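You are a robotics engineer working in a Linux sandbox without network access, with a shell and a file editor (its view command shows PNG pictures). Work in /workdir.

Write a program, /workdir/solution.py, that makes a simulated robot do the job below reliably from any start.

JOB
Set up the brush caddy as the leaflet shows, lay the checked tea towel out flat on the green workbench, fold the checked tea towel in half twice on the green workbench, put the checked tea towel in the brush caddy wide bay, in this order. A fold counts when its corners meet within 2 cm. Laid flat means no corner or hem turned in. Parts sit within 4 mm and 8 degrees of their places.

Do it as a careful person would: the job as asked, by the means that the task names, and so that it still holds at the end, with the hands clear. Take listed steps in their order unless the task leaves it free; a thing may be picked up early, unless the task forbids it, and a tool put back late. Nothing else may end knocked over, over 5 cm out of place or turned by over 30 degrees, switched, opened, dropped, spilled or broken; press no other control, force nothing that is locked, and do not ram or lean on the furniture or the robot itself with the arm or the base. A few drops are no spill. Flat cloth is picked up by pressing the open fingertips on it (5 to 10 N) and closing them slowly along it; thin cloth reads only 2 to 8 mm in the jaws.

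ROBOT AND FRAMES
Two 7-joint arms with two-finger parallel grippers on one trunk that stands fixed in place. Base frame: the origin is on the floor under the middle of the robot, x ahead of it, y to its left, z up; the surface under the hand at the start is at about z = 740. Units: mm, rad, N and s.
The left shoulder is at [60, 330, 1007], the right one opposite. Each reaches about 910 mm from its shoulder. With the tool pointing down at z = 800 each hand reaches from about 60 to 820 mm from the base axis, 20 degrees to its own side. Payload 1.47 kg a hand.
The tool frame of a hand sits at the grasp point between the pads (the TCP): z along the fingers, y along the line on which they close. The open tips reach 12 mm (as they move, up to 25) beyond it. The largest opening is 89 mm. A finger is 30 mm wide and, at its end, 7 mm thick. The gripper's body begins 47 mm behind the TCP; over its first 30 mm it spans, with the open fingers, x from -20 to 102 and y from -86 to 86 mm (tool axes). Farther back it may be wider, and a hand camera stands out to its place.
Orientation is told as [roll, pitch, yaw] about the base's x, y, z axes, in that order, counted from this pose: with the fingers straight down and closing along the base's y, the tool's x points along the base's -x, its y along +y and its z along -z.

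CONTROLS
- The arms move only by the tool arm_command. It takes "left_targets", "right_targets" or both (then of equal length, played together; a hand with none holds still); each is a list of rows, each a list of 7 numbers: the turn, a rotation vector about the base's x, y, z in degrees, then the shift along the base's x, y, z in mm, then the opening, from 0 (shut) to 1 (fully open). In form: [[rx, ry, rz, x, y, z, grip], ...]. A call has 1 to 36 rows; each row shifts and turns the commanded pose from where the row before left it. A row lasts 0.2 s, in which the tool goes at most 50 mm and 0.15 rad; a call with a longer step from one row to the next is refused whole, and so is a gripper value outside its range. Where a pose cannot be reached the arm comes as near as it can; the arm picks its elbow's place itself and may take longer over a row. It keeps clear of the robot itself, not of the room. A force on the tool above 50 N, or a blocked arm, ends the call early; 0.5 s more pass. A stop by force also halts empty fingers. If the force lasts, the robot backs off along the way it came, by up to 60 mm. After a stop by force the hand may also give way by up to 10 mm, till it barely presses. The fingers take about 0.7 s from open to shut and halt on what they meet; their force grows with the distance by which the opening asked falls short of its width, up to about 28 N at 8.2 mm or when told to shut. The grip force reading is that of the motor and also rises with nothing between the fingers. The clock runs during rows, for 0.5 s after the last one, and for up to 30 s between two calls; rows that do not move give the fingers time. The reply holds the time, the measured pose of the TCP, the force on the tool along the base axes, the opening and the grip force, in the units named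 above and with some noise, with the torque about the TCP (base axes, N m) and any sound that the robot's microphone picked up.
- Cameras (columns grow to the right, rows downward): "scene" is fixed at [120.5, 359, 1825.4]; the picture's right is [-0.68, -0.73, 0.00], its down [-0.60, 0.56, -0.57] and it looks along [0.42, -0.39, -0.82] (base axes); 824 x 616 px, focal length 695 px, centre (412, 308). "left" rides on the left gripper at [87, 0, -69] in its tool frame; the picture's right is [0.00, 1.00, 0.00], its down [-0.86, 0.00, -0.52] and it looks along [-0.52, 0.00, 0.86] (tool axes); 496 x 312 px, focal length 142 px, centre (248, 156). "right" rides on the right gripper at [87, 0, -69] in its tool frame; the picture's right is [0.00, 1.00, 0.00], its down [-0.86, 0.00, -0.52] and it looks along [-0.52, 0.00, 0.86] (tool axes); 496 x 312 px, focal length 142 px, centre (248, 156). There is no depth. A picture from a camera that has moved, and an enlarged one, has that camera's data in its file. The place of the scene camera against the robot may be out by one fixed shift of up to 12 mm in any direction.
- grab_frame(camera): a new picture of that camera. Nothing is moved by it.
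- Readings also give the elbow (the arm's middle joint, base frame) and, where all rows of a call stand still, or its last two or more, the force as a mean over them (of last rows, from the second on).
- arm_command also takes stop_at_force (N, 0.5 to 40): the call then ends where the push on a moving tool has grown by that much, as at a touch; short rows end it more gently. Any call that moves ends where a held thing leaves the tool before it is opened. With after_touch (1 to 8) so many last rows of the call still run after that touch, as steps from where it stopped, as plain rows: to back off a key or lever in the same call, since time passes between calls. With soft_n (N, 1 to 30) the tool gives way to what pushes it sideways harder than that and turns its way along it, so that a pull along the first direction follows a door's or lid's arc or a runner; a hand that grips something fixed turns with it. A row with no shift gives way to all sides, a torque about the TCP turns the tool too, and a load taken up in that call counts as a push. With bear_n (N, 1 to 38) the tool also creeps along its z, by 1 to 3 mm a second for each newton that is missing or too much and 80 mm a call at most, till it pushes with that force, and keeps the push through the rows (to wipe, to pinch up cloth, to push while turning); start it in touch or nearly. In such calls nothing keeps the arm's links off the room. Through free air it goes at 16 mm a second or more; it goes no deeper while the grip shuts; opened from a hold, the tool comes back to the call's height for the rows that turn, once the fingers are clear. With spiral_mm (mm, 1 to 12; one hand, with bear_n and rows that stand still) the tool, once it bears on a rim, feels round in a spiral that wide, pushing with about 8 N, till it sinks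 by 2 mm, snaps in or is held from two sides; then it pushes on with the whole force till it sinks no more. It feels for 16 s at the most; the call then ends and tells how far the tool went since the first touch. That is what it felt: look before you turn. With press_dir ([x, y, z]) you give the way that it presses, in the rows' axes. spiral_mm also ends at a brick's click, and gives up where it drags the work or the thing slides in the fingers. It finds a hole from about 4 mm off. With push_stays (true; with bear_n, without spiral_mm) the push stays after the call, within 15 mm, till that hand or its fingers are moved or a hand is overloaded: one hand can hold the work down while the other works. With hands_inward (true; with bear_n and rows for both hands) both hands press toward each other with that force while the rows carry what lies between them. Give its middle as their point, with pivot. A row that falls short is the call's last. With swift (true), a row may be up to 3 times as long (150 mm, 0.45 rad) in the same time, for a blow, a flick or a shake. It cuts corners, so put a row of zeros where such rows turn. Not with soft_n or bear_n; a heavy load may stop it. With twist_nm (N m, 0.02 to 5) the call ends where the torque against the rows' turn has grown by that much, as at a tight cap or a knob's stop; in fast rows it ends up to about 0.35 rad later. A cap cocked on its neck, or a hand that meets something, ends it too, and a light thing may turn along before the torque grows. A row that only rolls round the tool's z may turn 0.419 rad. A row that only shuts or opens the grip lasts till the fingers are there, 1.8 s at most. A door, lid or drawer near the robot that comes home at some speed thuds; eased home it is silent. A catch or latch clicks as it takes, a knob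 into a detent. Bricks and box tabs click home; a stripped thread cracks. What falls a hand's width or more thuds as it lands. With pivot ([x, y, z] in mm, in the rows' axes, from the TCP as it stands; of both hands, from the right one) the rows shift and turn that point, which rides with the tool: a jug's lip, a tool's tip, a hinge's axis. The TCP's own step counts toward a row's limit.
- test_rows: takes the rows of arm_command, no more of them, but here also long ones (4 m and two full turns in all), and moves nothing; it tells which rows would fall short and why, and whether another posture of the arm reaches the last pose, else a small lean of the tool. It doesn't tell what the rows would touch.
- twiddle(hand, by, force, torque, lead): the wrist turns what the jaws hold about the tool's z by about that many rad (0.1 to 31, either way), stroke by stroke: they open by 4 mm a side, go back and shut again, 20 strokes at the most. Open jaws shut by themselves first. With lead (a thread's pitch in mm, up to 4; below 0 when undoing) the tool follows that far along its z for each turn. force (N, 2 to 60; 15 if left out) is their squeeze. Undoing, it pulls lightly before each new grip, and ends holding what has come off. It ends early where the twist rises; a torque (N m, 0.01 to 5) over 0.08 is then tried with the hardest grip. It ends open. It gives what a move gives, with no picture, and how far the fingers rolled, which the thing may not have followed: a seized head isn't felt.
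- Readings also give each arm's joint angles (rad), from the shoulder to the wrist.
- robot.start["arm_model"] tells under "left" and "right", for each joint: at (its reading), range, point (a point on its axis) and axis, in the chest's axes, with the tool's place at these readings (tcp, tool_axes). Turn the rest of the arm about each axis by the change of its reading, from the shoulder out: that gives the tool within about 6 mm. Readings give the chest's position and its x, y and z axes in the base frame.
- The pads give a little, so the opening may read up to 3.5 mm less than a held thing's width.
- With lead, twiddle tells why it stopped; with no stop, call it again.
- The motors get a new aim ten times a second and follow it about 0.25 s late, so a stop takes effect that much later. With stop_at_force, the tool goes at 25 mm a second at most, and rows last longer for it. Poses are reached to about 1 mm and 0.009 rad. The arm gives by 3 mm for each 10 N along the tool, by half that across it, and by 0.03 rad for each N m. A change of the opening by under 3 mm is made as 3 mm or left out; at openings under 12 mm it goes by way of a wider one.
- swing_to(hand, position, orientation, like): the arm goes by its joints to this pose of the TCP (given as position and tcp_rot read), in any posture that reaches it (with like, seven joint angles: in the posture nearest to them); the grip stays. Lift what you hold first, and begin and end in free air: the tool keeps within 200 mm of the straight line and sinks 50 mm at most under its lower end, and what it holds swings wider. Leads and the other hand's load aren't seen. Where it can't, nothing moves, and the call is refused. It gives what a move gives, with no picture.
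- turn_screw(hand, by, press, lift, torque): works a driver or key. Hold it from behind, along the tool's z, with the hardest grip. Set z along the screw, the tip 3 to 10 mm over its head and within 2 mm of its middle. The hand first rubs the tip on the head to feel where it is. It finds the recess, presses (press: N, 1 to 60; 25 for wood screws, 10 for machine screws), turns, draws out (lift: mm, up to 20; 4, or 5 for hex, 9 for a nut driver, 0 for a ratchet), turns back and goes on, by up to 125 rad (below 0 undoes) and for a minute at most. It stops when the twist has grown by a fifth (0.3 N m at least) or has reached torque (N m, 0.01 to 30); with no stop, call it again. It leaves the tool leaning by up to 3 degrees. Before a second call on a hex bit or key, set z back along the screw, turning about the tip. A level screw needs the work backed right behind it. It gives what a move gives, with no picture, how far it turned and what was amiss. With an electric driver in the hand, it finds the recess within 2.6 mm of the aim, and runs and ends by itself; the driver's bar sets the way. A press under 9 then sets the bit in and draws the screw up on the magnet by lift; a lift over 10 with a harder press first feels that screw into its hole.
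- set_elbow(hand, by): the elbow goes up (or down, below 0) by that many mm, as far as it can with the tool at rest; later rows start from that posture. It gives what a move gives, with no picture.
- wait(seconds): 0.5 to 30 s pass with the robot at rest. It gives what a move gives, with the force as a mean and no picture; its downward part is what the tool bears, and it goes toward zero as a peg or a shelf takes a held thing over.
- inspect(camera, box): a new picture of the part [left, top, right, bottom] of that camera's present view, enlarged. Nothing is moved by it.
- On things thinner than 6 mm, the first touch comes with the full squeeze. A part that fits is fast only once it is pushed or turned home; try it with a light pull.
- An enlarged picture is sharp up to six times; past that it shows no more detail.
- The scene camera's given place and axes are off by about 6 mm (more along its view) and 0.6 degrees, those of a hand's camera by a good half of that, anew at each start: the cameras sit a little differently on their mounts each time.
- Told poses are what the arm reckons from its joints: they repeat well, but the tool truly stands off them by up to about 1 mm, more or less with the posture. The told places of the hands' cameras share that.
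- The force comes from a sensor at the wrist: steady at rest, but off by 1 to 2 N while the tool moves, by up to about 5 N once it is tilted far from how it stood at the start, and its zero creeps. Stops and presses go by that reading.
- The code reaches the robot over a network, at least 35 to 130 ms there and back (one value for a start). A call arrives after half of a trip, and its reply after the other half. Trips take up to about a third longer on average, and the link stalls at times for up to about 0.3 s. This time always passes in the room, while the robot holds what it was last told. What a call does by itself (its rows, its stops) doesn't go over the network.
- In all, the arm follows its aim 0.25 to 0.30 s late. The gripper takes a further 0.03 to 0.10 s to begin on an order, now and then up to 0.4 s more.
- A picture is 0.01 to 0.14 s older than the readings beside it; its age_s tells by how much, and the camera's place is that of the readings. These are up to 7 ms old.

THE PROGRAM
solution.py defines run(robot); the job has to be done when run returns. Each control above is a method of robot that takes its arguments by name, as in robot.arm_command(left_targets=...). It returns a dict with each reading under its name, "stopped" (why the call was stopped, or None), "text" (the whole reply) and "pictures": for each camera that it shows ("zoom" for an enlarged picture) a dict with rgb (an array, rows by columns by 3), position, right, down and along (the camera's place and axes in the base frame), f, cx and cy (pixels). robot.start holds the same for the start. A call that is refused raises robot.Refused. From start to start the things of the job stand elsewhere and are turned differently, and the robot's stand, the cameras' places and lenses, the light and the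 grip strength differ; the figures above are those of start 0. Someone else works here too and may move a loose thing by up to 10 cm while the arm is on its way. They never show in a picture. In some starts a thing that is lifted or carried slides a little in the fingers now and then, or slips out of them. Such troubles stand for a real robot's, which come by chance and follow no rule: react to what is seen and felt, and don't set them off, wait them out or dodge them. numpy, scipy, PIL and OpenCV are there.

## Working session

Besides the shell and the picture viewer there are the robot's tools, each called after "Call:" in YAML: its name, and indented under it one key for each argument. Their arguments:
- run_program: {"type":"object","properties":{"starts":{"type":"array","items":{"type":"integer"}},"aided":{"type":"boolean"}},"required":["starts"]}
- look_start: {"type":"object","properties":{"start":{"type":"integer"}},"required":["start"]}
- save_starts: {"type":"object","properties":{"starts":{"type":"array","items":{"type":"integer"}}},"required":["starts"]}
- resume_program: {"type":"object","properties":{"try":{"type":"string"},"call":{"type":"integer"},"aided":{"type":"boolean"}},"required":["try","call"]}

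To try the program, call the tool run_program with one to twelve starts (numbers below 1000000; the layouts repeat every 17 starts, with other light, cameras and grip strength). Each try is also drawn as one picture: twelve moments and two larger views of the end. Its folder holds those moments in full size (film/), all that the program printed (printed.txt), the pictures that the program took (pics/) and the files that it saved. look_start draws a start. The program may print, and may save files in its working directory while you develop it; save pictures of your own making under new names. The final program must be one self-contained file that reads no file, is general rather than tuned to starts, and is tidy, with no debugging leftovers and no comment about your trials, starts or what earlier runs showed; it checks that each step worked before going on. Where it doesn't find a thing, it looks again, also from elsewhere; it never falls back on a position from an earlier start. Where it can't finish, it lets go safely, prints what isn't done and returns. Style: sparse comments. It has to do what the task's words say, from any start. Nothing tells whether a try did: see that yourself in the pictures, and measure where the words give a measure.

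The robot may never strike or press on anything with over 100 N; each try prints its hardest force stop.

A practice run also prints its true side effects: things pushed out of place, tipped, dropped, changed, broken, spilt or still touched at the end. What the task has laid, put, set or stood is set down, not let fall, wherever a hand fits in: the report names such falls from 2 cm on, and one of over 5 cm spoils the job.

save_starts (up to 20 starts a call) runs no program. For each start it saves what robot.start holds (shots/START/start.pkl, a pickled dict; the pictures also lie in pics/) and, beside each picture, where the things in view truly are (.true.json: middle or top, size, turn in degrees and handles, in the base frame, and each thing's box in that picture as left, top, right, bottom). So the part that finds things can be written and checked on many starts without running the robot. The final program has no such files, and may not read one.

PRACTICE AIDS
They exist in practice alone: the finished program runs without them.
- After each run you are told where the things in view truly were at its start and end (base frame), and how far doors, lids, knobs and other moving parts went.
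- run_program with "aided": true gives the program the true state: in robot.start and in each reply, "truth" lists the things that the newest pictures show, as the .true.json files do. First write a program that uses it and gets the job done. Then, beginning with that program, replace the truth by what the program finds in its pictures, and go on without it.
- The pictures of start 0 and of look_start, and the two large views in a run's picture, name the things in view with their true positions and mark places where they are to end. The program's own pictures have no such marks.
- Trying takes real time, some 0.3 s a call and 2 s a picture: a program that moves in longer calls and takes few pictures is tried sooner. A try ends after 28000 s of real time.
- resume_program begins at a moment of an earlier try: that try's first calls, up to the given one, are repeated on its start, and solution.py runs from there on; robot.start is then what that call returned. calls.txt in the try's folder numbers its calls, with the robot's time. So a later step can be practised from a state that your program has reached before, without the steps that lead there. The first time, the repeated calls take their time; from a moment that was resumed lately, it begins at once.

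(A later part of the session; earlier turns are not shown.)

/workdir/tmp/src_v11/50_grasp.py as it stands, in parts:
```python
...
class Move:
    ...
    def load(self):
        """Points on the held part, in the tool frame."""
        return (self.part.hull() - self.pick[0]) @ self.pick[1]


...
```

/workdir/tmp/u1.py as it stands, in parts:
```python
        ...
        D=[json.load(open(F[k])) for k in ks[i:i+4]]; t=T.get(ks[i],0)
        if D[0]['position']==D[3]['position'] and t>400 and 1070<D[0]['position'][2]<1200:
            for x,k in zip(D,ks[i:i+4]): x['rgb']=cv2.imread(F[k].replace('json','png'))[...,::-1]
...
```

View /workdir/tmp/u_126.png

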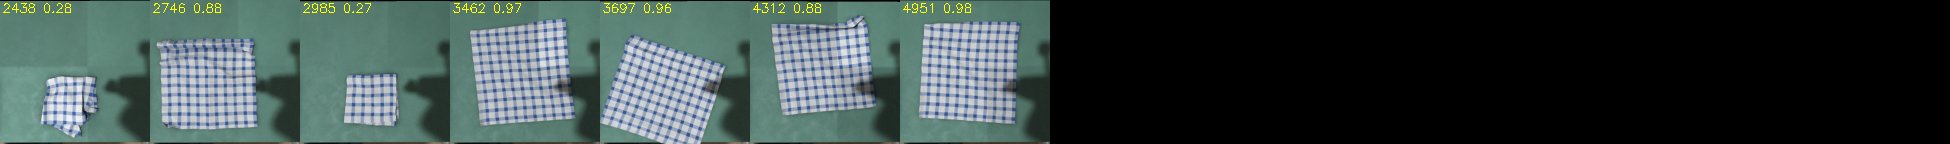

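View /workdir/tmp/u_128.png

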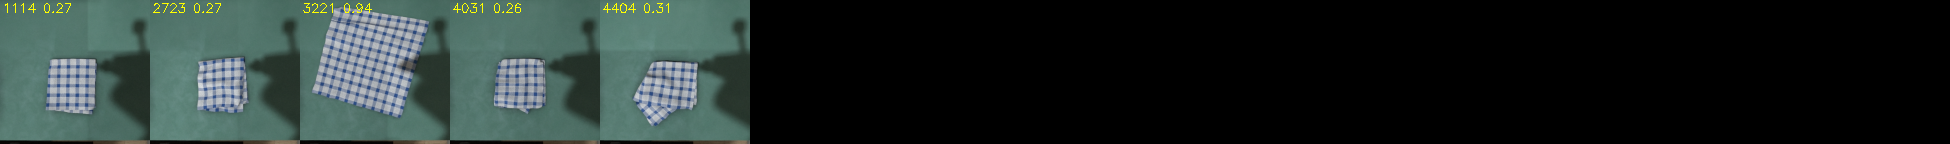

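```bash
cd /workdir && sed -i "s/D\[0\]\['position'\]==D\[3\]\['position'\]/np.abs(np.subtract(D[0]['position'],D[3]['position'])).max()<2/" tmp/u1.py && (timeout 100 python3 tmp/u1.py 126 & timeout 100 python3 tmp/u1.py 128; wait)
```

```text
128 523:0.21 555:0.28 594:0.41 651:0.50 712:0.36 744:0.44 810:0.51 852:0.78 895:0.84 929:0.99 937:h0.99 996:0.50 1034:0.50 1104:0.27 1114:0.27 1146:0.29 1210:0.25 1250:0.31 1270:0.36 1305:0.37 1385:0.31 1418:0.28 1497:0.41 1530:0.27 1600:0.27 1632:0.33 1737:0.49 1779:0.57 1831:0.30 1867:0.30 1912:0.41 1959:0.75 2002:0.86 2042:0.95 2080:0.81 2116:0.83 2180:0.81 2211:0.84 2238:0.86 2270:0.78 2302:0.66 2345:0.70 2381:0.62 2413:0.58 2482:0.84 2517:0.93 2543:0.98 2553:h0.99 2613:0.50 2649:0.50 2713:0.27 2723:0.27 2752:0.39 2804:0.43 2857:0.40 2887:0.47 2936:0.36 2988:0.38 3020:0.49 3069:0.49 3118:0.81 3149:0.89 3177:0.94 3221:0.94 3257:0.87 3288:0.87 3355:0.84 3393:0.83 3430:0.84 3463:0.78 3493:0.78 3564:0.86 3595:0.91 3627:0.94 3665:0.93 3698:0.92 3729:0.84 3764:0.81 3826:0.89 3863:0.98 3875:h0.98 3925:0.50 3963:0.50 4016:0.26 4031:0.26 4060:0.39 4098:0.47 4156:0.84 4188:0.95 4222:0.98 4234:h0.98 4284:0.50 4335:0.50 4391:0.31 4404:0.31 4431:0.37 4476:0.50 4534:0.36 4569:0.43 4620:0.50 4662:0.74 4702:0.76 4738:0.79 4773:0.78 4812:0.76 4876:0.89 4910:0.92 4941:0.98 4970:0.93 5050:0.87 5085:0.86 5118:0.91
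126 527:0.19 561:0.27 613:0.37 680:0.70 716:0.69 741:0.65 772:0.75 798:0.75 849:0.78 879:0.79 939:0.84 971:0.94 1006:0.99 1036:0.81 1096:0.86 1126:0.91 1157:0.97 1194:0.99 1223:0.91 1280:0.84 1313:0.90 1344:1.01 1378:0.98 1436:0.83 1477:0.84 1503:1.00 1532:0.98 1595:0.85 1630:0.87 1655:1.01 1686:0.78 1741:0.85 1776:0.87 1817:0.93 1844:0.79 1871:0.80 1942:0.75 1974:0.79 1999:0.87 2055:0.80 2097:0.92 2130:1.01 2160:0.82 2212:0.83 2244:0.91 2274:0.99 2283:h1.00 2333:0.52 2359:0.52 2425:0.28 2438:0.28 2466:0.34 2506:0.62 2559:0.79 2592:0.80 2630:0.98 2658:0.90 2685:0.92 2746:0.88 2776:0.96 2809:1.00 2824:h1.01 2872:0.52 2908:0.52 2972:0.27 2985:0.27 3018:0.37 3062:0.58 3115:0.71 3145:0.76 3187:0.52 3243:0.45 3276:0.49 3321:0.51 3369:0.88 3399:0.93 3433:0.97 3462:0.97 3493:0.97 3525:0.98 3580:0.83 3608:0.89 3629:0.99 3660:0.98 3680:0.98 3697:0.96 3726:0.94 3754:0.81 3785:0.87 3814:0.83 3841:0.84 3873:0.77 3903:0.86 3931:0.84 3959:0.80 3988:0.78 4017:0.83 4045:0.78 4076:0.81 4104:0.80 4142:0.74 4169:0.79 4204:0.82 4230:0.74 4282:0.84 4312:0.88 4343:0.95 4371:0.83 4409:0.82 4447:0.86 4474:0.80 4503:0.77 4560:0.86 4584:0.92 4610:1.00 4638:0.84 4674:0.79 4703:0.83 4737:0.75 4766:0.67 4823:0.83 4853:0.86 4882:0.94 4907:0.95 4951:0.98 4984:0.98 5011:0.88 5040:0.89
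```

View /workdir/tmp/u_126.png

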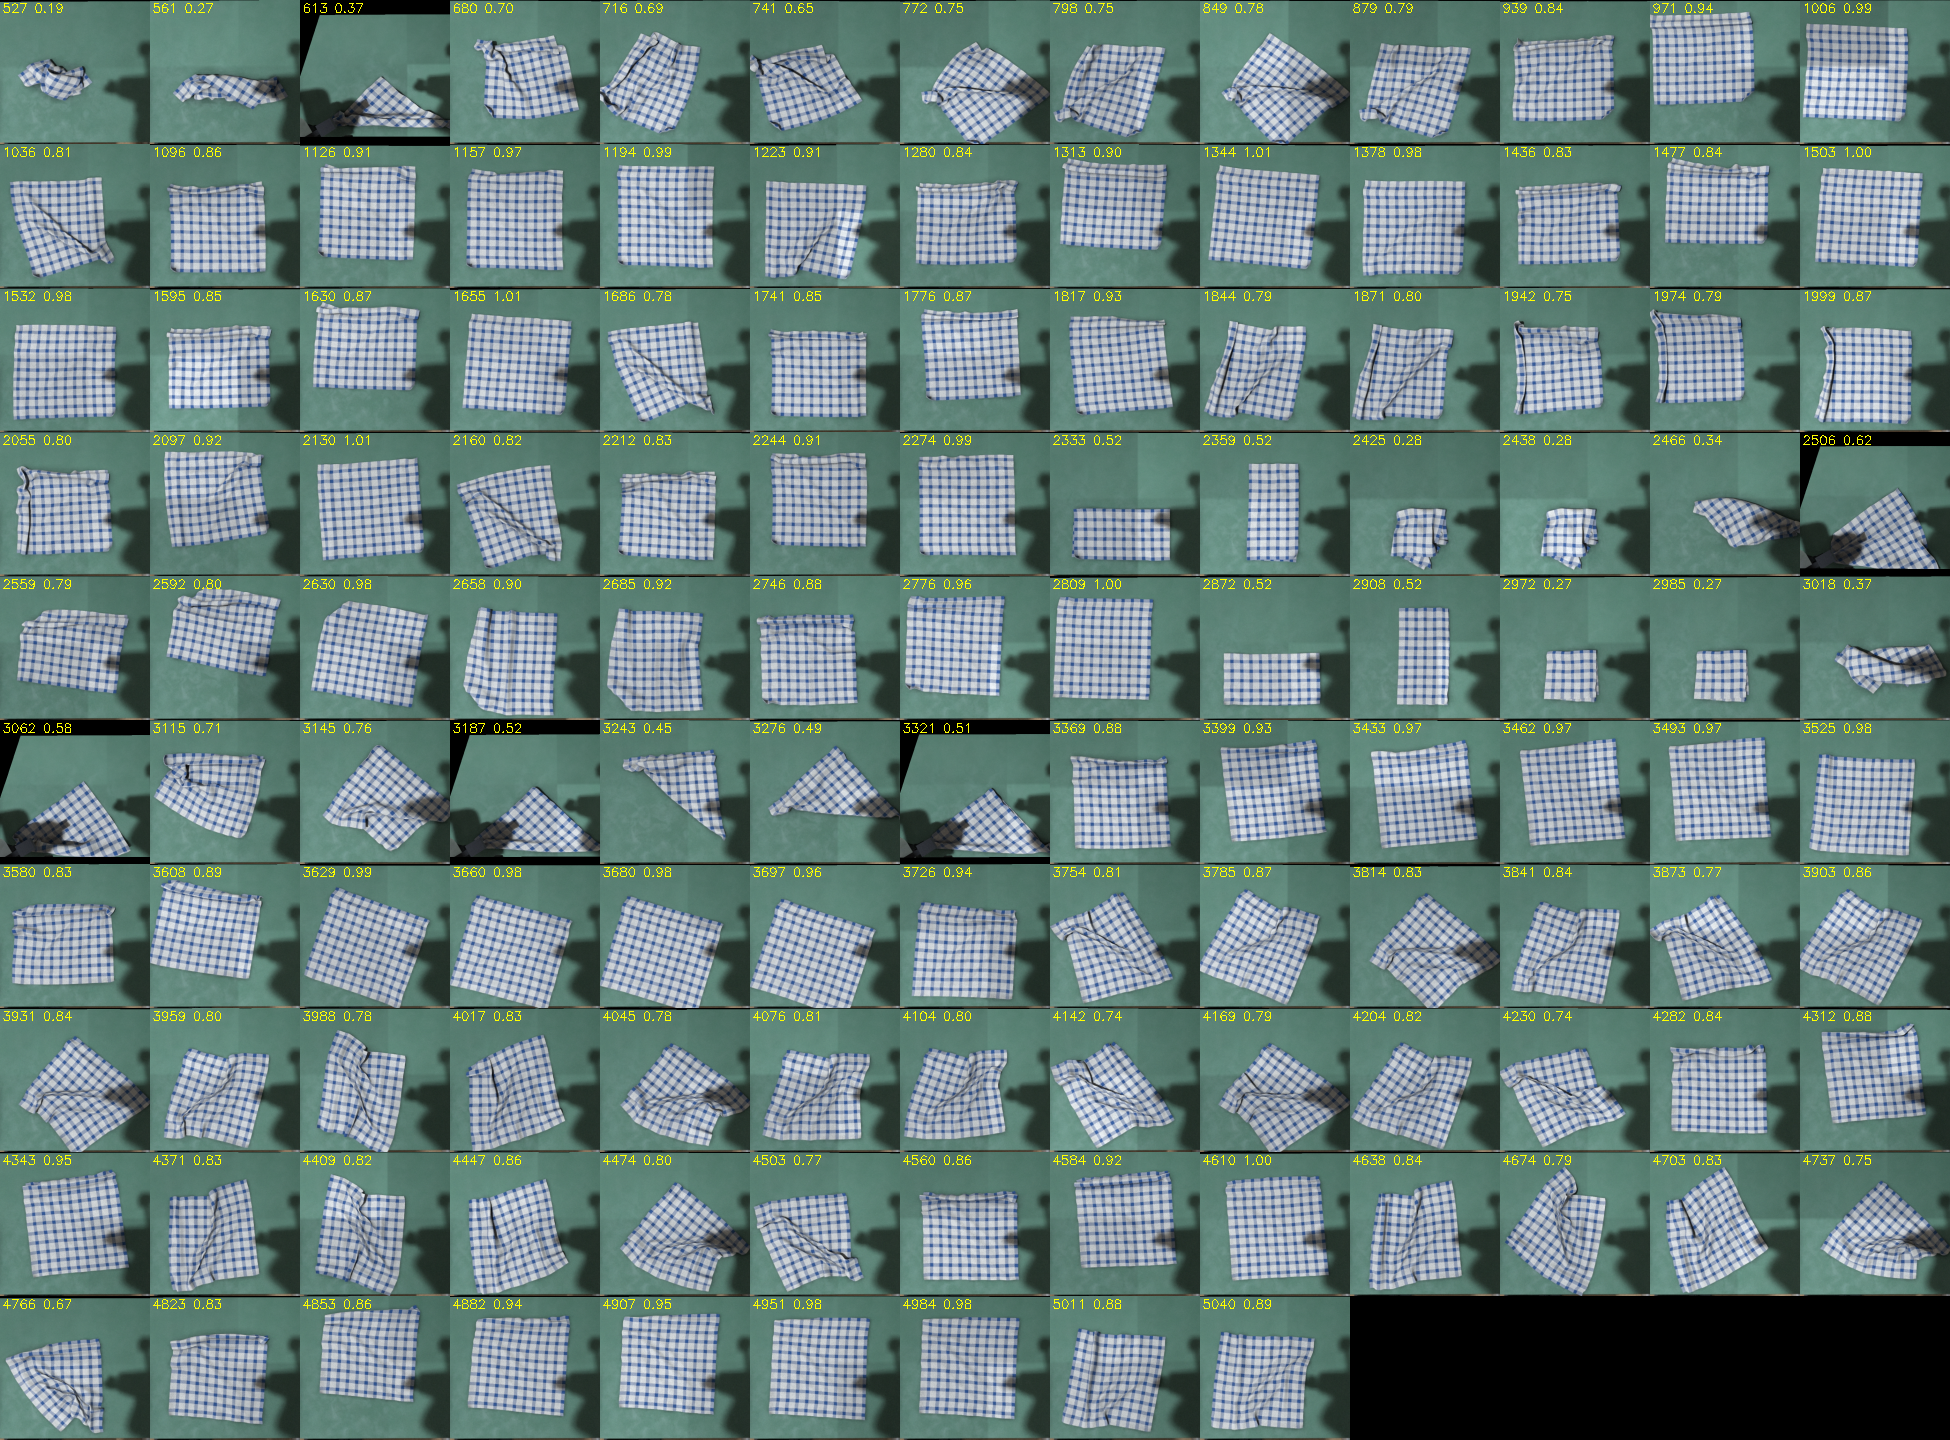

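View /workdir/tmp/u_128.png

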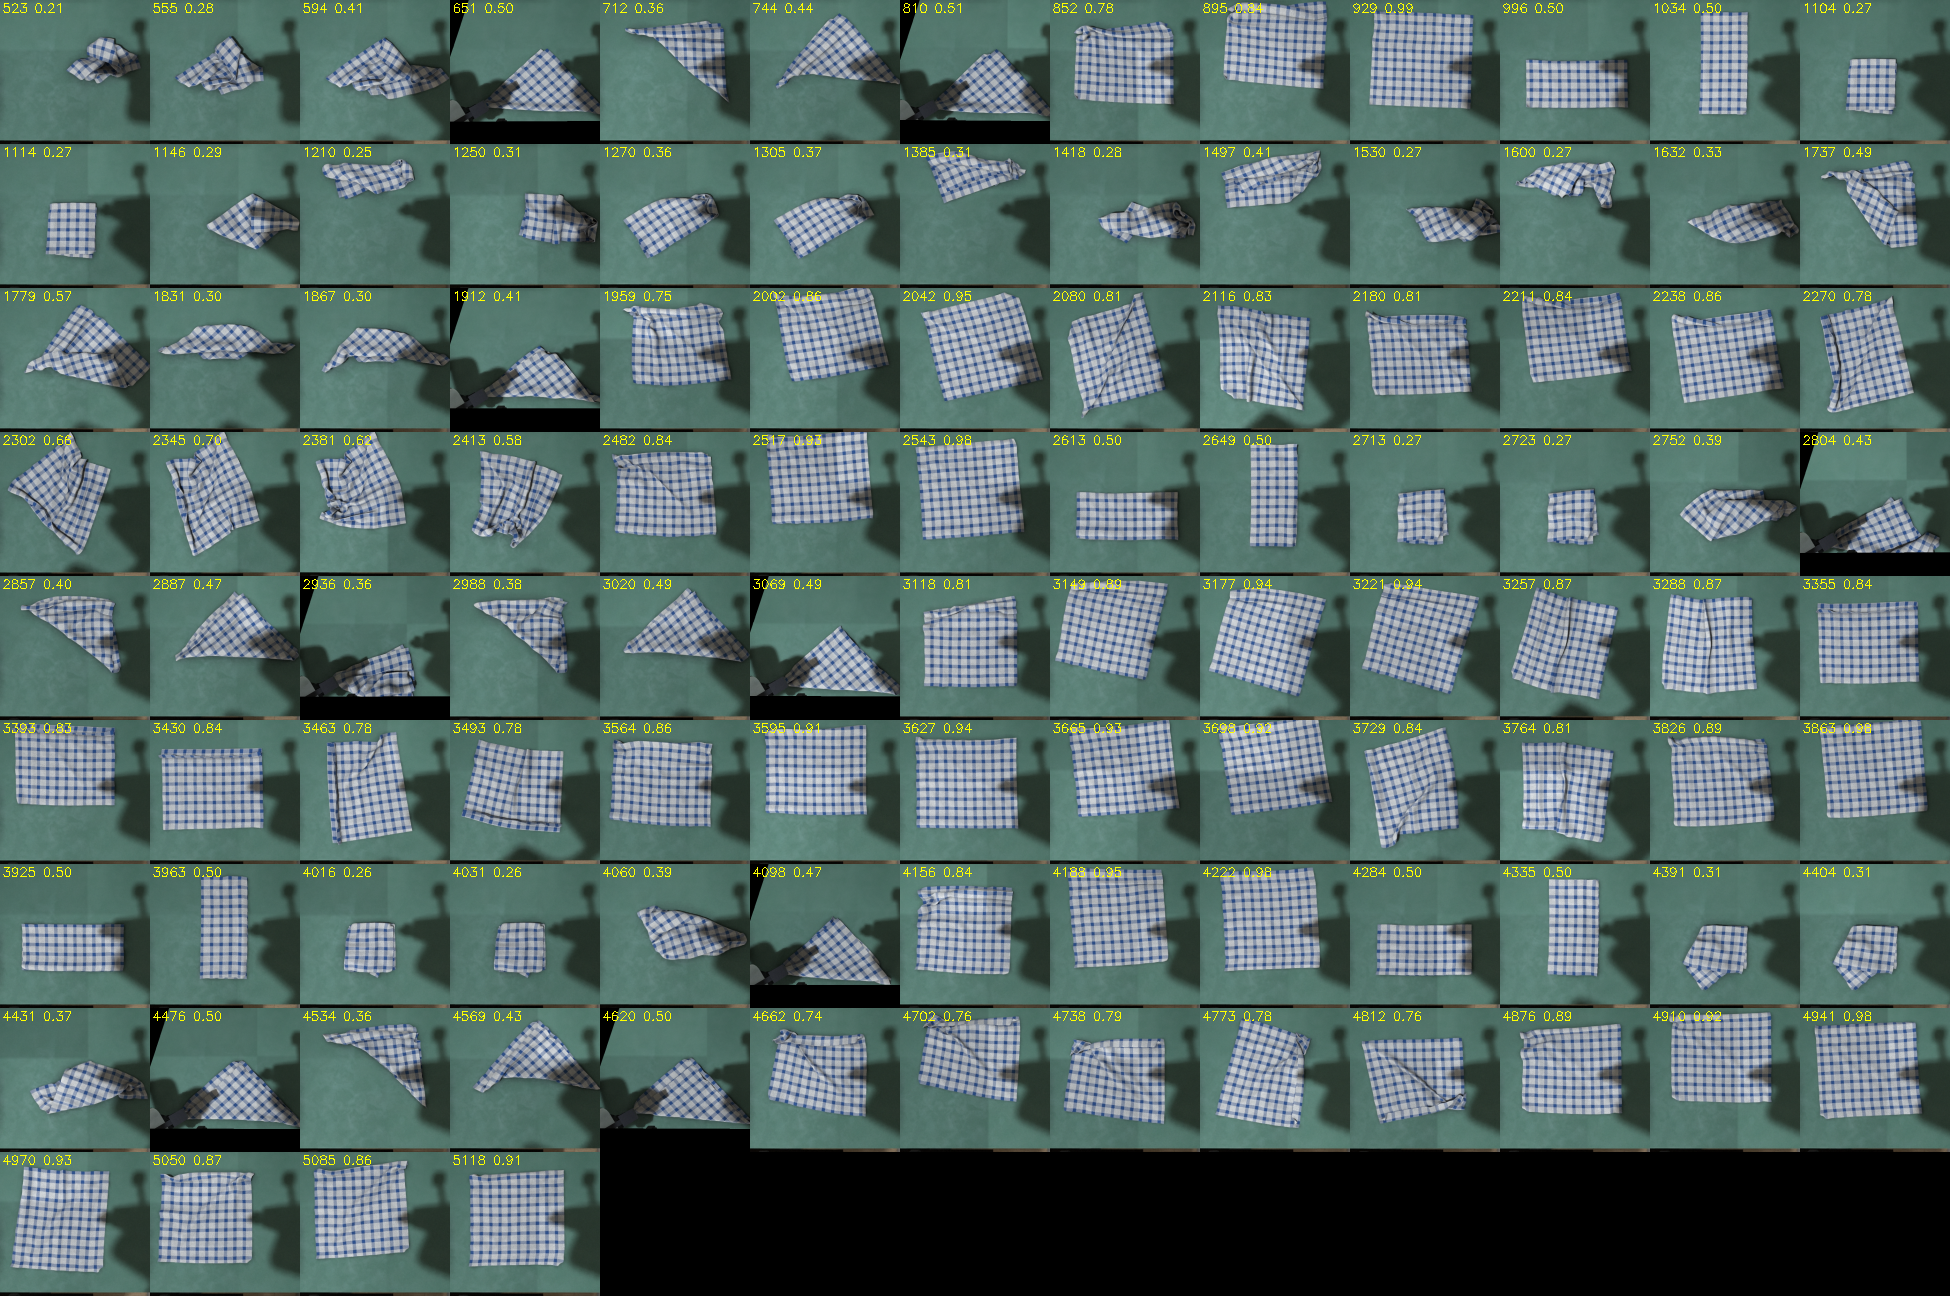

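```bash
cd /workdir && python3 - <<'E'
import glob,cv2,numpy as np
d='runs/103_start134'
T={int(l.split()[0]):float(l.split()[1]) for l in open(d+'/calls.txt') if l[0].isdigit()}
ims=[]
for f in sorted(glob.glob(d+'/pics/*.png'),key=lambda f:int(f.split('/')[-1].split('_')[0])):
    k=int(f.split('/')[-1].split('_')[0]); t=T.get(k,0)
    if 40<t<345:
        im=cv2.imread(f); im=cv2.resize(im,(240,170),interpolation=cv2.INTER_AREA); cv2.putText(im,'%d %ds'%(k,t),(2,14),0,.5,(0,255,255),1); ims.append(im)
print(len(ims)); ims=ims[-48:]; ims+=[ims[0]*0]*(-len(ims)%8)
cv2.imwrite('tmp/m.png',np.vstack([np.hstack(ims[k:k+8]) for k in range(0,len(ims),8)]))
E
```

```text
34
```

View /workdir/tmp/m.png

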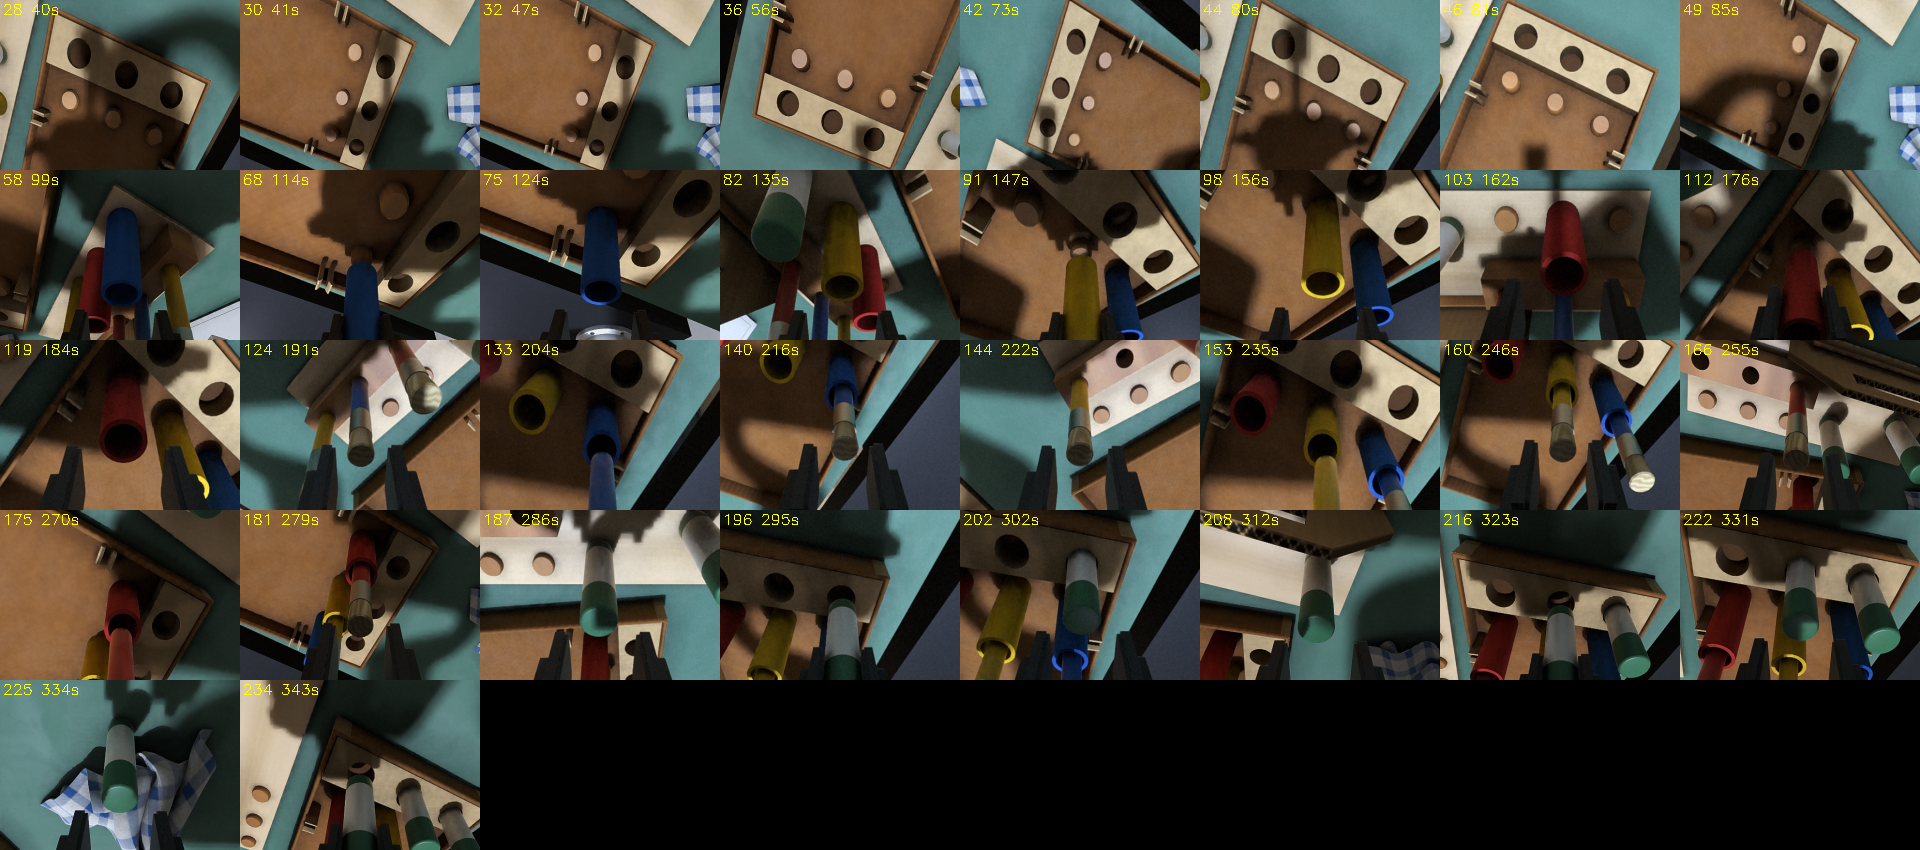

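```bash
cd /workdir && python3 - <<'E'
import glob,cv2,numpy as np
d='runs/103_start134'
T={int(l.split()[0]):float(l.split()[1]) for l in open(d+'/calls.txt') if l[0].isdigit()}
ims=[]
for f in sorted(glob.glob(d+'/pics/*.png'),key=lambda f:int(f.split('/')[-1].split('_')[0])):
    k=int(f.split('/')[-1].split('_')[0]); t=T.get(k,0)
    if 345<t<760:
        im=cv2.imread(f); im=cv2.resize(im,(380,260),interpolation=cv2.INTER_AREA); cv2.putText(im,'%d %ds'%(k,t),(2,14),0,.5,(0,255,255),1); ims.append(im)
print(len(ims)); ims=ims[:15]; ims+=[ims[0]*0]*(-len(ims)%5)
cv2.imwrite('tmp/m.png',np.vstack([np.hstack(ims[k:k+5]) for k in range(0,len(ims),5)]))
E
sed -n 240,275p runs/103_start134/calls.txt | awk '{printf "%s:%s:%s ",$1,$2,substr($4,1,3)}'
```

```text
24
240:349.3:arm 241:350.1:arm 242:350.9:arm 243:352.4:arm 244:353.2:arm 245:354.0:arm 246:354.8:arm 247:356.3:arm 248:357.2:arm 249:358.0:arm 250:358.9:arm 251:360.2:arm 252:361.1:arm 253:361.9:arm 254:362.7:arm 255:364.2:arm 256:365.0:arm 257:365.8:arm 258:366.7:arm 259:367.5:arm 260:368.6:arm 261:369.4:arm 262:369.4:ins 263:370.3:arm 264:373.6:arm 265:374.5:arm 266:375.3:arm 267:376.1:arm 268:377.7:arm 269:378.5:arm 270:379.3:arm 271:380.1:arm 272:381.7:arm 273:382.5:arm 274:383.3:arm 275:384.1:arm 
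```

View /workdir/tmp/m.png

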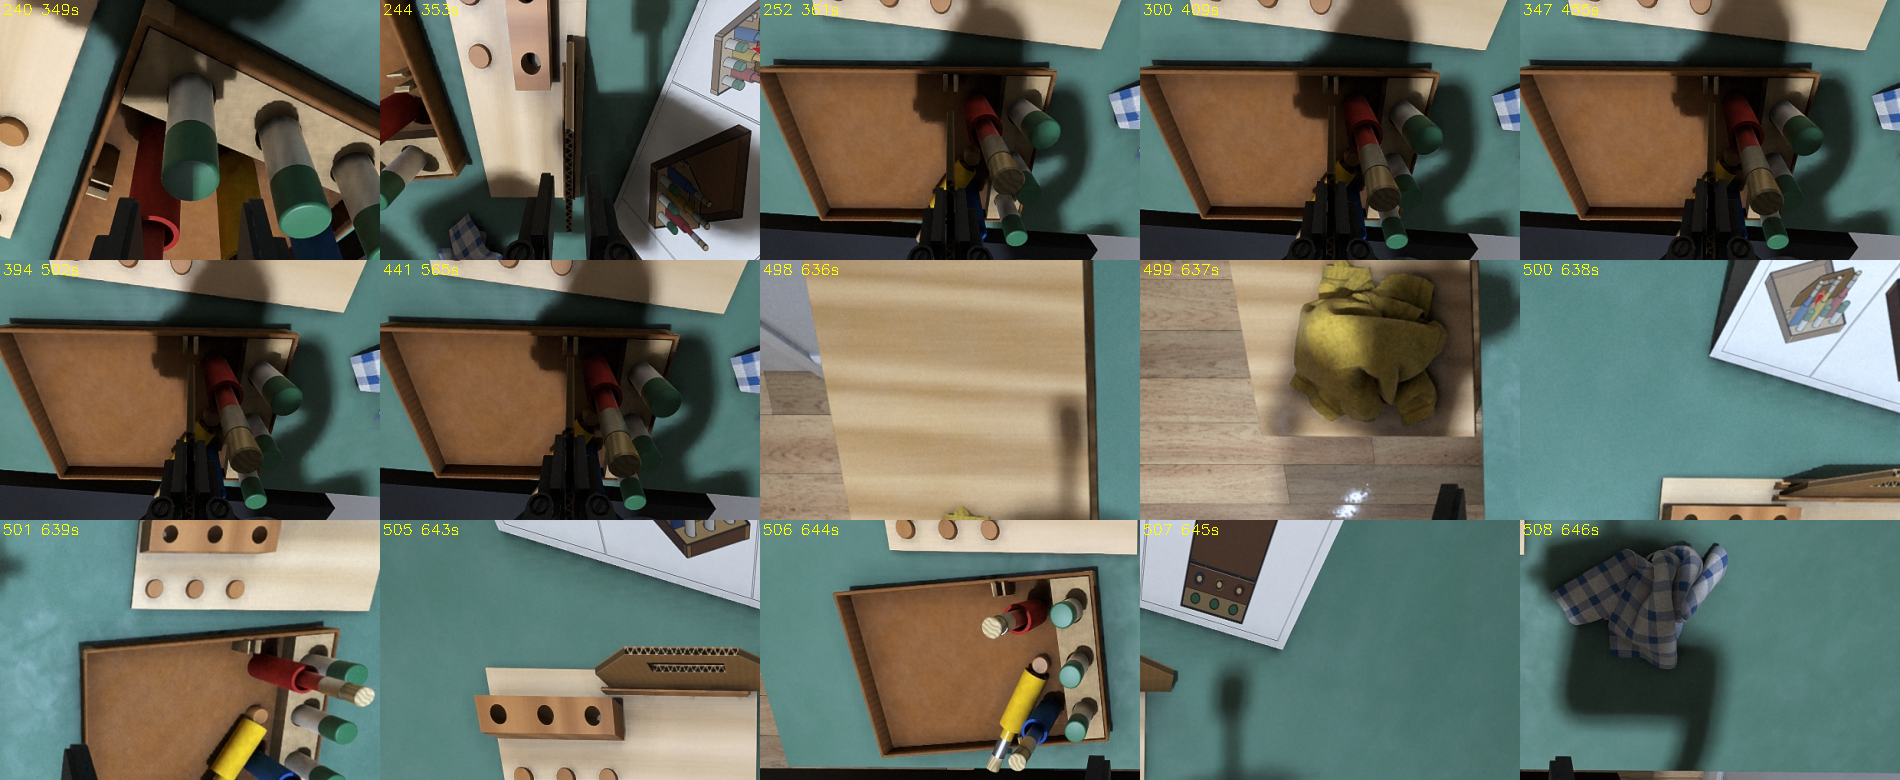

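```bash
cd /workdir && grep -v '# DEV' src/50_grasp.py; grep -n "def blocks" -A12 src/45_scene.py src/35_things.py | cut -c1-190 | head -70; grep -n "CRUISE\|^HOVER\|^SPARE" src/0*.py src/[1-4]*.py | head -5; grep -n "class Handle" -A22 src/35_things.py
```

```text
# ---------------------------------------------------------------- planning grasps

SPARE = 12.0
HOVER = 48.0


def gripper_parts(opening):
    """Points on the two fingers, on the body and wrist, and on the camera, in the tool frame."""
    half = opening / 2
    profile = np.vstack([[(half, TIP), (half + 7, TIP), (half + 7, 14), (half + 13, 12), (half + 13, 0)],
                         np.linspace((half + 13, -18), (52 + 0.43 * opening, -40 - 0.26 * opening), 6)])
    fingers = [np.array([(x, side * y, z) for x in (-15, -5, 5, 15) for y, z in profile]) for side in (-1, 1)]
    across = np.linspace(-53, 53, 10)
    body = np.vstack([grid(np.linspace(-28, 28, 6), across, -47), grid([-31, 31], across, -59),
                      grid([-38, 38], across, np.arange(-71, -140, -13)), *[circle(50, z, 20) for z in range(-150, -250, -16)]])
    camera = np.vstack([grid(np.linspace(38, 102, 7), np.linspace(-25, 25, 5), -55), grid(102, [-25, -12, 0, 12, 25], [-70, -85])])
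    return *fingers, body, camera


def gripper(opening):
    return np.vstack(gripper_parts(opening))


def close_view(hand, points, margin=25.0):
    """An enlarged picture that holds the points, less what the gripper itself hides."""
    *fingers, body, _ = gripper_parts(hand.opening)
    own = [finger[finger[:, 2] > -35] for finger in fingers] + [body[body[:, 2] > -60]]
    return zoom(hand, points, margin).without([hand.p + part @ hand.R.T for part in own])


def clearance(points, blocks):
    """The least distance between a set of points and the blocks."""
    offset = points[..., None, :2] - blocks[:, :2]
    ahead = offset[..., 0] * blocks[:, 4] + offset[..., 1] * blocks[:, 5]
    along = np.abs(ahead) - blocks[:, 2]
    across = np.abs(offset[..., 1] * blocks[:, 4] - offset[..., 0] * blocks[:, 5]) - blocks[:, 3]
    flat = np.hypot(np.maximum(along, 0), np.maximum(across, 0)) + np.minimum(np.maximum(along, across), 0) - blocks[:, 6]
    over = (points[..., None, 2] - blocks[:, 7] - ahead * blocks[:, 8]) / np.hypot(1, blocks[:, 8])
    gaps = np.where((flat > 0) & (over > 0), np.hypot(flat, over), np.maximum(flat, over))
    return gaps.min((-1, -2), initial=100)


def posed(points, poses):
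    return np.array([p + points @ R.T for p, R in poses])


def carry(hand, goal, blocks, load=np.zeros((0, 3))):
    """Up, across and down to a pose, as low as the things on the way allow."""
    points, best = np.vstack([gripper(hand.opening if len(load) else hand.grip), load]), None
    foot = load[np.argmin(load @ hand.R[2])] if len(load) else np.zeros(3)
    for z in np.arange(BENCH + 110, BENCH + 330, 20):
        tops = [(p, R) if p[2] >= z else hand.leaning(at(p, z), R, at(p, z) + R @ foot) for p, R in ((hand.p, hand.R), goal)]
        across = hand.path(*tops, speed=15, spin=5)[len(hand.path(tops[0], speed=15, spin=5)) - 1:]
        gap = clearance(posed(points, across), blocks[blocks[:, 7] > z - 190]).min()
        if best is None or gap > best[0] + 1:
            best = gap, tops
        if gap > 14:
            break
    if norm(best[1][0][0] - hand.p) > 2:
        hand.move(best[1][0])
    hand.travel(*best[1][1])
    hand.move(goal, speed=30)


def stances(thing, hold, blocks, picking=False):
    """The poses with which the open gripper can have a hold on a thing, each with a cost, the roomiest first."""
    poses = [(thing.centre + frame @ hold[1], frame @ hold[2]) for frame in thing.frames()]
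    points = posed(gripper(thing.width + SPARE), poses)
    near = np.linalg.norm(blocks[:, :2] - thing.centre[:2], axis=1) < 260 + blocks[:, 2:4].max(1)
    gaps = clearance(points, blocks[near & (blocks[:, 7] > max(thing.floor + 1, points[..., 2].min() - 11))])
    eyes = posed(CAMERA[None], poses) + HOVER * UP
    sights = clearance(eyes + (thing.centre + (thing.centre[2] - thing.floor) / 2 * UP - eyes) * np.linspace(0.2, 0.9, 12)[:, None],
                       blocks[near]) if picking else np.full(len(poses), 100)
    found = [(max(0, 11 - gap) ** 2 / 8 + 4 * (sight < 3), pose)
             for gap, sight, pose, low in zip(gaps, sights, poses, points[..., 2].min(1))
             if gap > 2 and low > thing.floor + 2 and pose[1][2, 2] < (-0.68 if thing.upright else -0.5)]
    return sorted(found, key=lambda stance: stance[0])


def best_stance(hand, found, rise, blocks):
    """The cheapest of the stances that a hand can take and rise from."""
    def cost(stance):
        p, R = stance[1]
        return (stance[0] + ((norm(p[:2] - hand.chain.shoulder[:2]) - 470) / 170) ** 2
                + (wrap(split_pose(R)[1] - hand.bearing(p) + 180) / 140) ** 2)

    for stance in sorted(found, key=cost):
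        p, R = stance[1]
        if abs(wrap(split_pose(R)[1] - hand.bearing(p))) < 12 or norm(p - 250 * R[:, 2] - hand.chain.shoulder) > 760:
            continue
        q = hand.chain.solve(p + rise * UP, R)
        q = hand.chain.solve(p, R) if q is not None else None
        if q is not None and abs(q[5]) > 0.25:
            joints = hand.chain.forward(q)[2]
            if clearance(np.linspace(joints[3], joints[5], 8), blocks) > 65:
                return cost(stance) + 10 * max(0, 0.7 - q[5]), stance[1]
    return np.inf, None


class Move:
    """Which hand takes a part where, and with what poses."""

    def __init__(self, cost, hand, part, pick, goal, place):
        self.cost, self.hand, self.part, self.pick, self.goal, self.place = cost, hand, part, pick, goal, place

    def carried(self):
        """The part where the hand holds it now."""
        R = self.hand.R @ self.pick[1].T
        return self.part.moved(self.hand.p - R @ self.pick[0], R)

    def load(self):
        """Points on the held part, in the tool frame."""
        return (self.part.hull() - self.pick[0]) @ self.pick[1]


def plan_move(hands, part, goal, depth, blocks):
    """The cheapest way to take a part to a goal that is entered from depth above; None if there is none."""
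    best = None
    for hold in sorted(part.holds(), key=lambda hold: hold[0]):
        if best and hold[0] + 1 > best.cost:
            break
        places = stances(goal, hold, blocks)
        picks = places and stances(part, hold, blocks, True)
        if not picks or best and hold[0] + picks[0][0] + places[0][0] + 1 > best.cost:
            continue
        for hand in hands:
            first, pick = best_stance(hand, picks, HOVER, blocks)
            second, place = best_stance(hand, places if pick else [], max(HOVER, depth + SPARE), blocks)
            if place and (best is None or hold[0] + first + second < best.cost):
                best = Move(hold[0] + first + second, hand, part, pick, goal, place)
    return best


src/45_scene.py:120:    def blocks(self, things):
src/45_scene.py-121-        """The obstacles that the furniture, the towel and the given things make."""
src/45_scene.py-122-        blocks = [b for thing in self.furniture() + things for b in thing.blocks()]
src/45_scene.py-123-        if self.heap.found:
src/45_scene.py-124-            inside = ndimage.distance_transform_edt(self.heap.mask)[::12, ::12]
src/45_scene.py-125-            for xy, depth in zip(self.heap.plan.xy[::12, ::12][inside > 4], inside[inside > 4]):
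src/45_scene.py-126-                if all(clearance(at(xy, BENCH)[None], np.array(rod.blocks())) > 8 for rod in self.loose if not rod.upright):
src/45_scene.py-127-                    blocks.append(block(xy, (0, 0), BENCH + min(depth, 35), radius=4))
src/45_scene.py-128-        return np.array(blocks)
src/45_scene.py-129-
src/45_scene.py-130-
--
src/35_things.py:47:    def blocks(self):
src/35_things.py-48-        half = norm((self.head - self.centre)[:2])
src/35_things.py-49-        top = self.centre[2] + abs(self.axis[2]) * self.length / 2 + self.radius * norm(self.axis[:2])
src/35_things.py-50-        return [block(self.centre, (half, 0), top, heading(self.axis), self.radius + 1)]
src/35_things.py-51-
src/35_things.py-52-    @property
src/35_things.py-53-    def floor(self):
src/35_things.py-54-        return self.centre[2] - (self.length / 2 if self.upright else self.radius)
src/35_things.py-55-
src/35_things.py-56-    def frames(self):
src/35_things.py-57-        """All the orientations in which it looks the same; their z is its axis."""
src/35_things.py-58-        y = np.array([0.0, 1, 0]) if self.upright else unit(np.cross(UP, self.axis))
src/35_things.py-59-        x = unit(np.cross(y, self.axis))
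--
src/35_things.py:197:    def blocks(self):
src/35_things.py-198-        return [block(self.point([u, v, 0]), (du, dv), BENCH + self.rise + top, self.yaw, slope=self.SLOPE)
src/35_things.py-199-                for u, v, du, dv, top in self.SOLID]
src/35_things.py-200-
src/35_things.py-201-    def fitted(self, views, reach=5.0, swing=3.0, sink=1.0):
src/35_things.py-202-        def contours(x, view):
src/35_things.py-203-            return type(self)(*x).carry(self.EDGES)
src/35_things.py-204-
src/35_things.py-205-        x = slide(views, contours, np.r_[self.xy, self.yaw, self.rise], reach)
src/35_things.py-206-        x, share = refine(views, contours, x, [4, 4, swing, sink], (reach + 1, 3.0, 1.8, 1.2))
src/35_things.py-207-        return type(self)(*x), share
src/35_things.py-208-
src/35_things.py-209-    @classmethod
src/40_vantage.py:4:CRUISE = BENCH + 225
src/40_vantage.py:35:        p[2] = max(p[2], CRUISE)
src/45_scene.py:18:            hand.move(hand.leaning(at(hand.p, max(hand.p[2], CRUISE)), hand.R, hand.p))
264:class Handle(Flat):
265-    """Given by the middle of its lower edge, which runs along its x."""
266-    name, width, upright, axis = "handle", 6.0, True, UP
267-    EDGES = joined(*[outline([(-95, v, 20), (-95, v, 50), (-50, v, 90), (50, v, 90), (95, v, 50), (95, v, 20)], 6) for v in (-3, 3)],
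268-                   line(np.array([-50.0, -3, 90]), np.array([-50.0, 3, 90]), 3),
269-                   line(np.array([50.0, -3, 90]), np.array([50.0, 3, 90]), 3))
270-    SOLID = ((0, 0, 95, 4, 55), (0, 0, 88, 4, 72), (0, 0, 70, 4, 90))
271-    SAMPLES = (("busy", grid(np.linspace(-47, 47, 9), 0, 95)), ("busy", grid(np.linspace(-30, 30, 5), 0, 57)),
272-               ("wood", grid([-85, -60, 60, 85], 0, [25, 50])), ("wood", grid(np.linspace(-45, 45, 5), 0, 90)),
273-               ("not busy", grid([-70, -60, 60, 70], 0, 95)))
274-    YAWS = range(0, 180, 3)
275-
276-    @property
277-    def centre(self):
278-        return self.point([0, 0, 0])
279-
280-    @property
281-    def floor(self):
282-        return self.centre[2]
283-
284-    def frames(self):
285-        return [turn(UP, self.yaw + spin) for spin in (0, 180)]
286-
```

```bash
cd /workdir && grep -n "def hull" -A6 src/35_things.py; sed -n 286,304p src/35_things.py; python3 - <<'E'
import json
for k in (240,244,252): print(k,json.load(open('runs/103_start134/pics/%03d_zoom.json'%k)))
E
sed -n 222,240p runs/103_start134/calls.txt | awk '{printf "%s:%s:%s ",$1,$2,$4}'; head -3 runs/103_start134/calls.txt
```

```text
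82:    def hull(self):
83-        rings = np.vstack([circle(self.radius, z) for z in np.linspace(-0.5, 0.5, 7) * self.length])
84-        return self.centre + rings @ self.frames()[0].T
85-
86-    def facing(self, view):
87-        """Directions across the axis, toward the camera and sideways, and the half angle of the side in view."""
88-        offset = view.eye - self.centre
--
291:    def hull(self):
292-        return self.point(np.vstack([grid(np.linspace(-95, 95, 17), [-3, 3], [0, 50]), grid([-50, 50], [-3, 3], 90)]))
293-
294-    def standing(self, on, foot):
295-        return Handle(*on.point(foot)[:2], on.yaw + 90, foot[2])
296-
297-    def moved(self, p, R):

    def holds(self):
        return [(abs(u) / 30 + (pitch / 12) ** 2, np.array([u, 0, 90 - 6.0]) - (TIP - 6) * tool(0, pitch)[:, 2], tool(0, pitch))
                for pitch in (0, 10, -10, 20, -20) for u in (0, 30, -30)]

    def hull(self):
        return self.point(np.vstack([grid(np.linspace(-95, 95, 17), [-3, 3], [0, 50]), grid([-50, 50], [-3, 3], 90)]))

    def standing(self, on, foot):
        return Handle(*on.point(foot)[:2], on.yaw + 90, foot[2])

    def moved(self, p, R):
        x, y, z = p + R @ self.centre
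        return Handle(x, y, heading(R @ at(direction(self.yaw), 0)), z - BENCH)


HANDLE = Handle(0, 0, 0)


240 {'position': [455.7, -314.4, 928.7], 'right': [-0.8662, -0.4996, 0.0019], 'down': [-0.3756, 0.6539, 0.6567], 'along': [-0.3293, 0.5681, -0.7541], 'f': 437.4, 'cx': 249.5, 'cy': 176.1, 'age_s': 0.047}
244 {'position': [581.2, -94.0, 965.5], 'right': [1.0, -0.0066, 0.0014], 'down': [-0.0063, -0.8547, 0.519], 'along': [-0.0023, -0.519, -0.8547], 'f': 278.7, 'cx': 248.0, 'cy': 169.8, 'age_s': 0.038}
252 {'position': [455.2, -144.5, 969.4], 'right': [0.0807, -0.9967, 0.0042], 'down': [-0.857, -0.0672, 0.5109], 'along': [-0.5089, -0.0447, -0.8596], 'f': 238.0, 'cx': 248.8, 'cy': 192.1, 'age_s': 0.031}
222:331.2:arm_command 223:332.8:arm_command 224:333.7:arm_command 225:334.5:arm_command 226:335.3:arm_command 227:336.8:arm_command 228:337.6:arm_command 229:338.4:arm_command 230:339.2:arm_command 231:340.6:arm_command 232:341.5:arm_command 233:342.3:arm_command 234:343.1:arm_command 235:344.6:arm_command 236:345.4:arm_command 237:346.2:arm_command 238:347.0:arm_command 239:348.5:arm_command 240:349.3:arm_command 1 0.9 s arm_command
2 6.7 s arm_command
3 12.4 s arm_command
```

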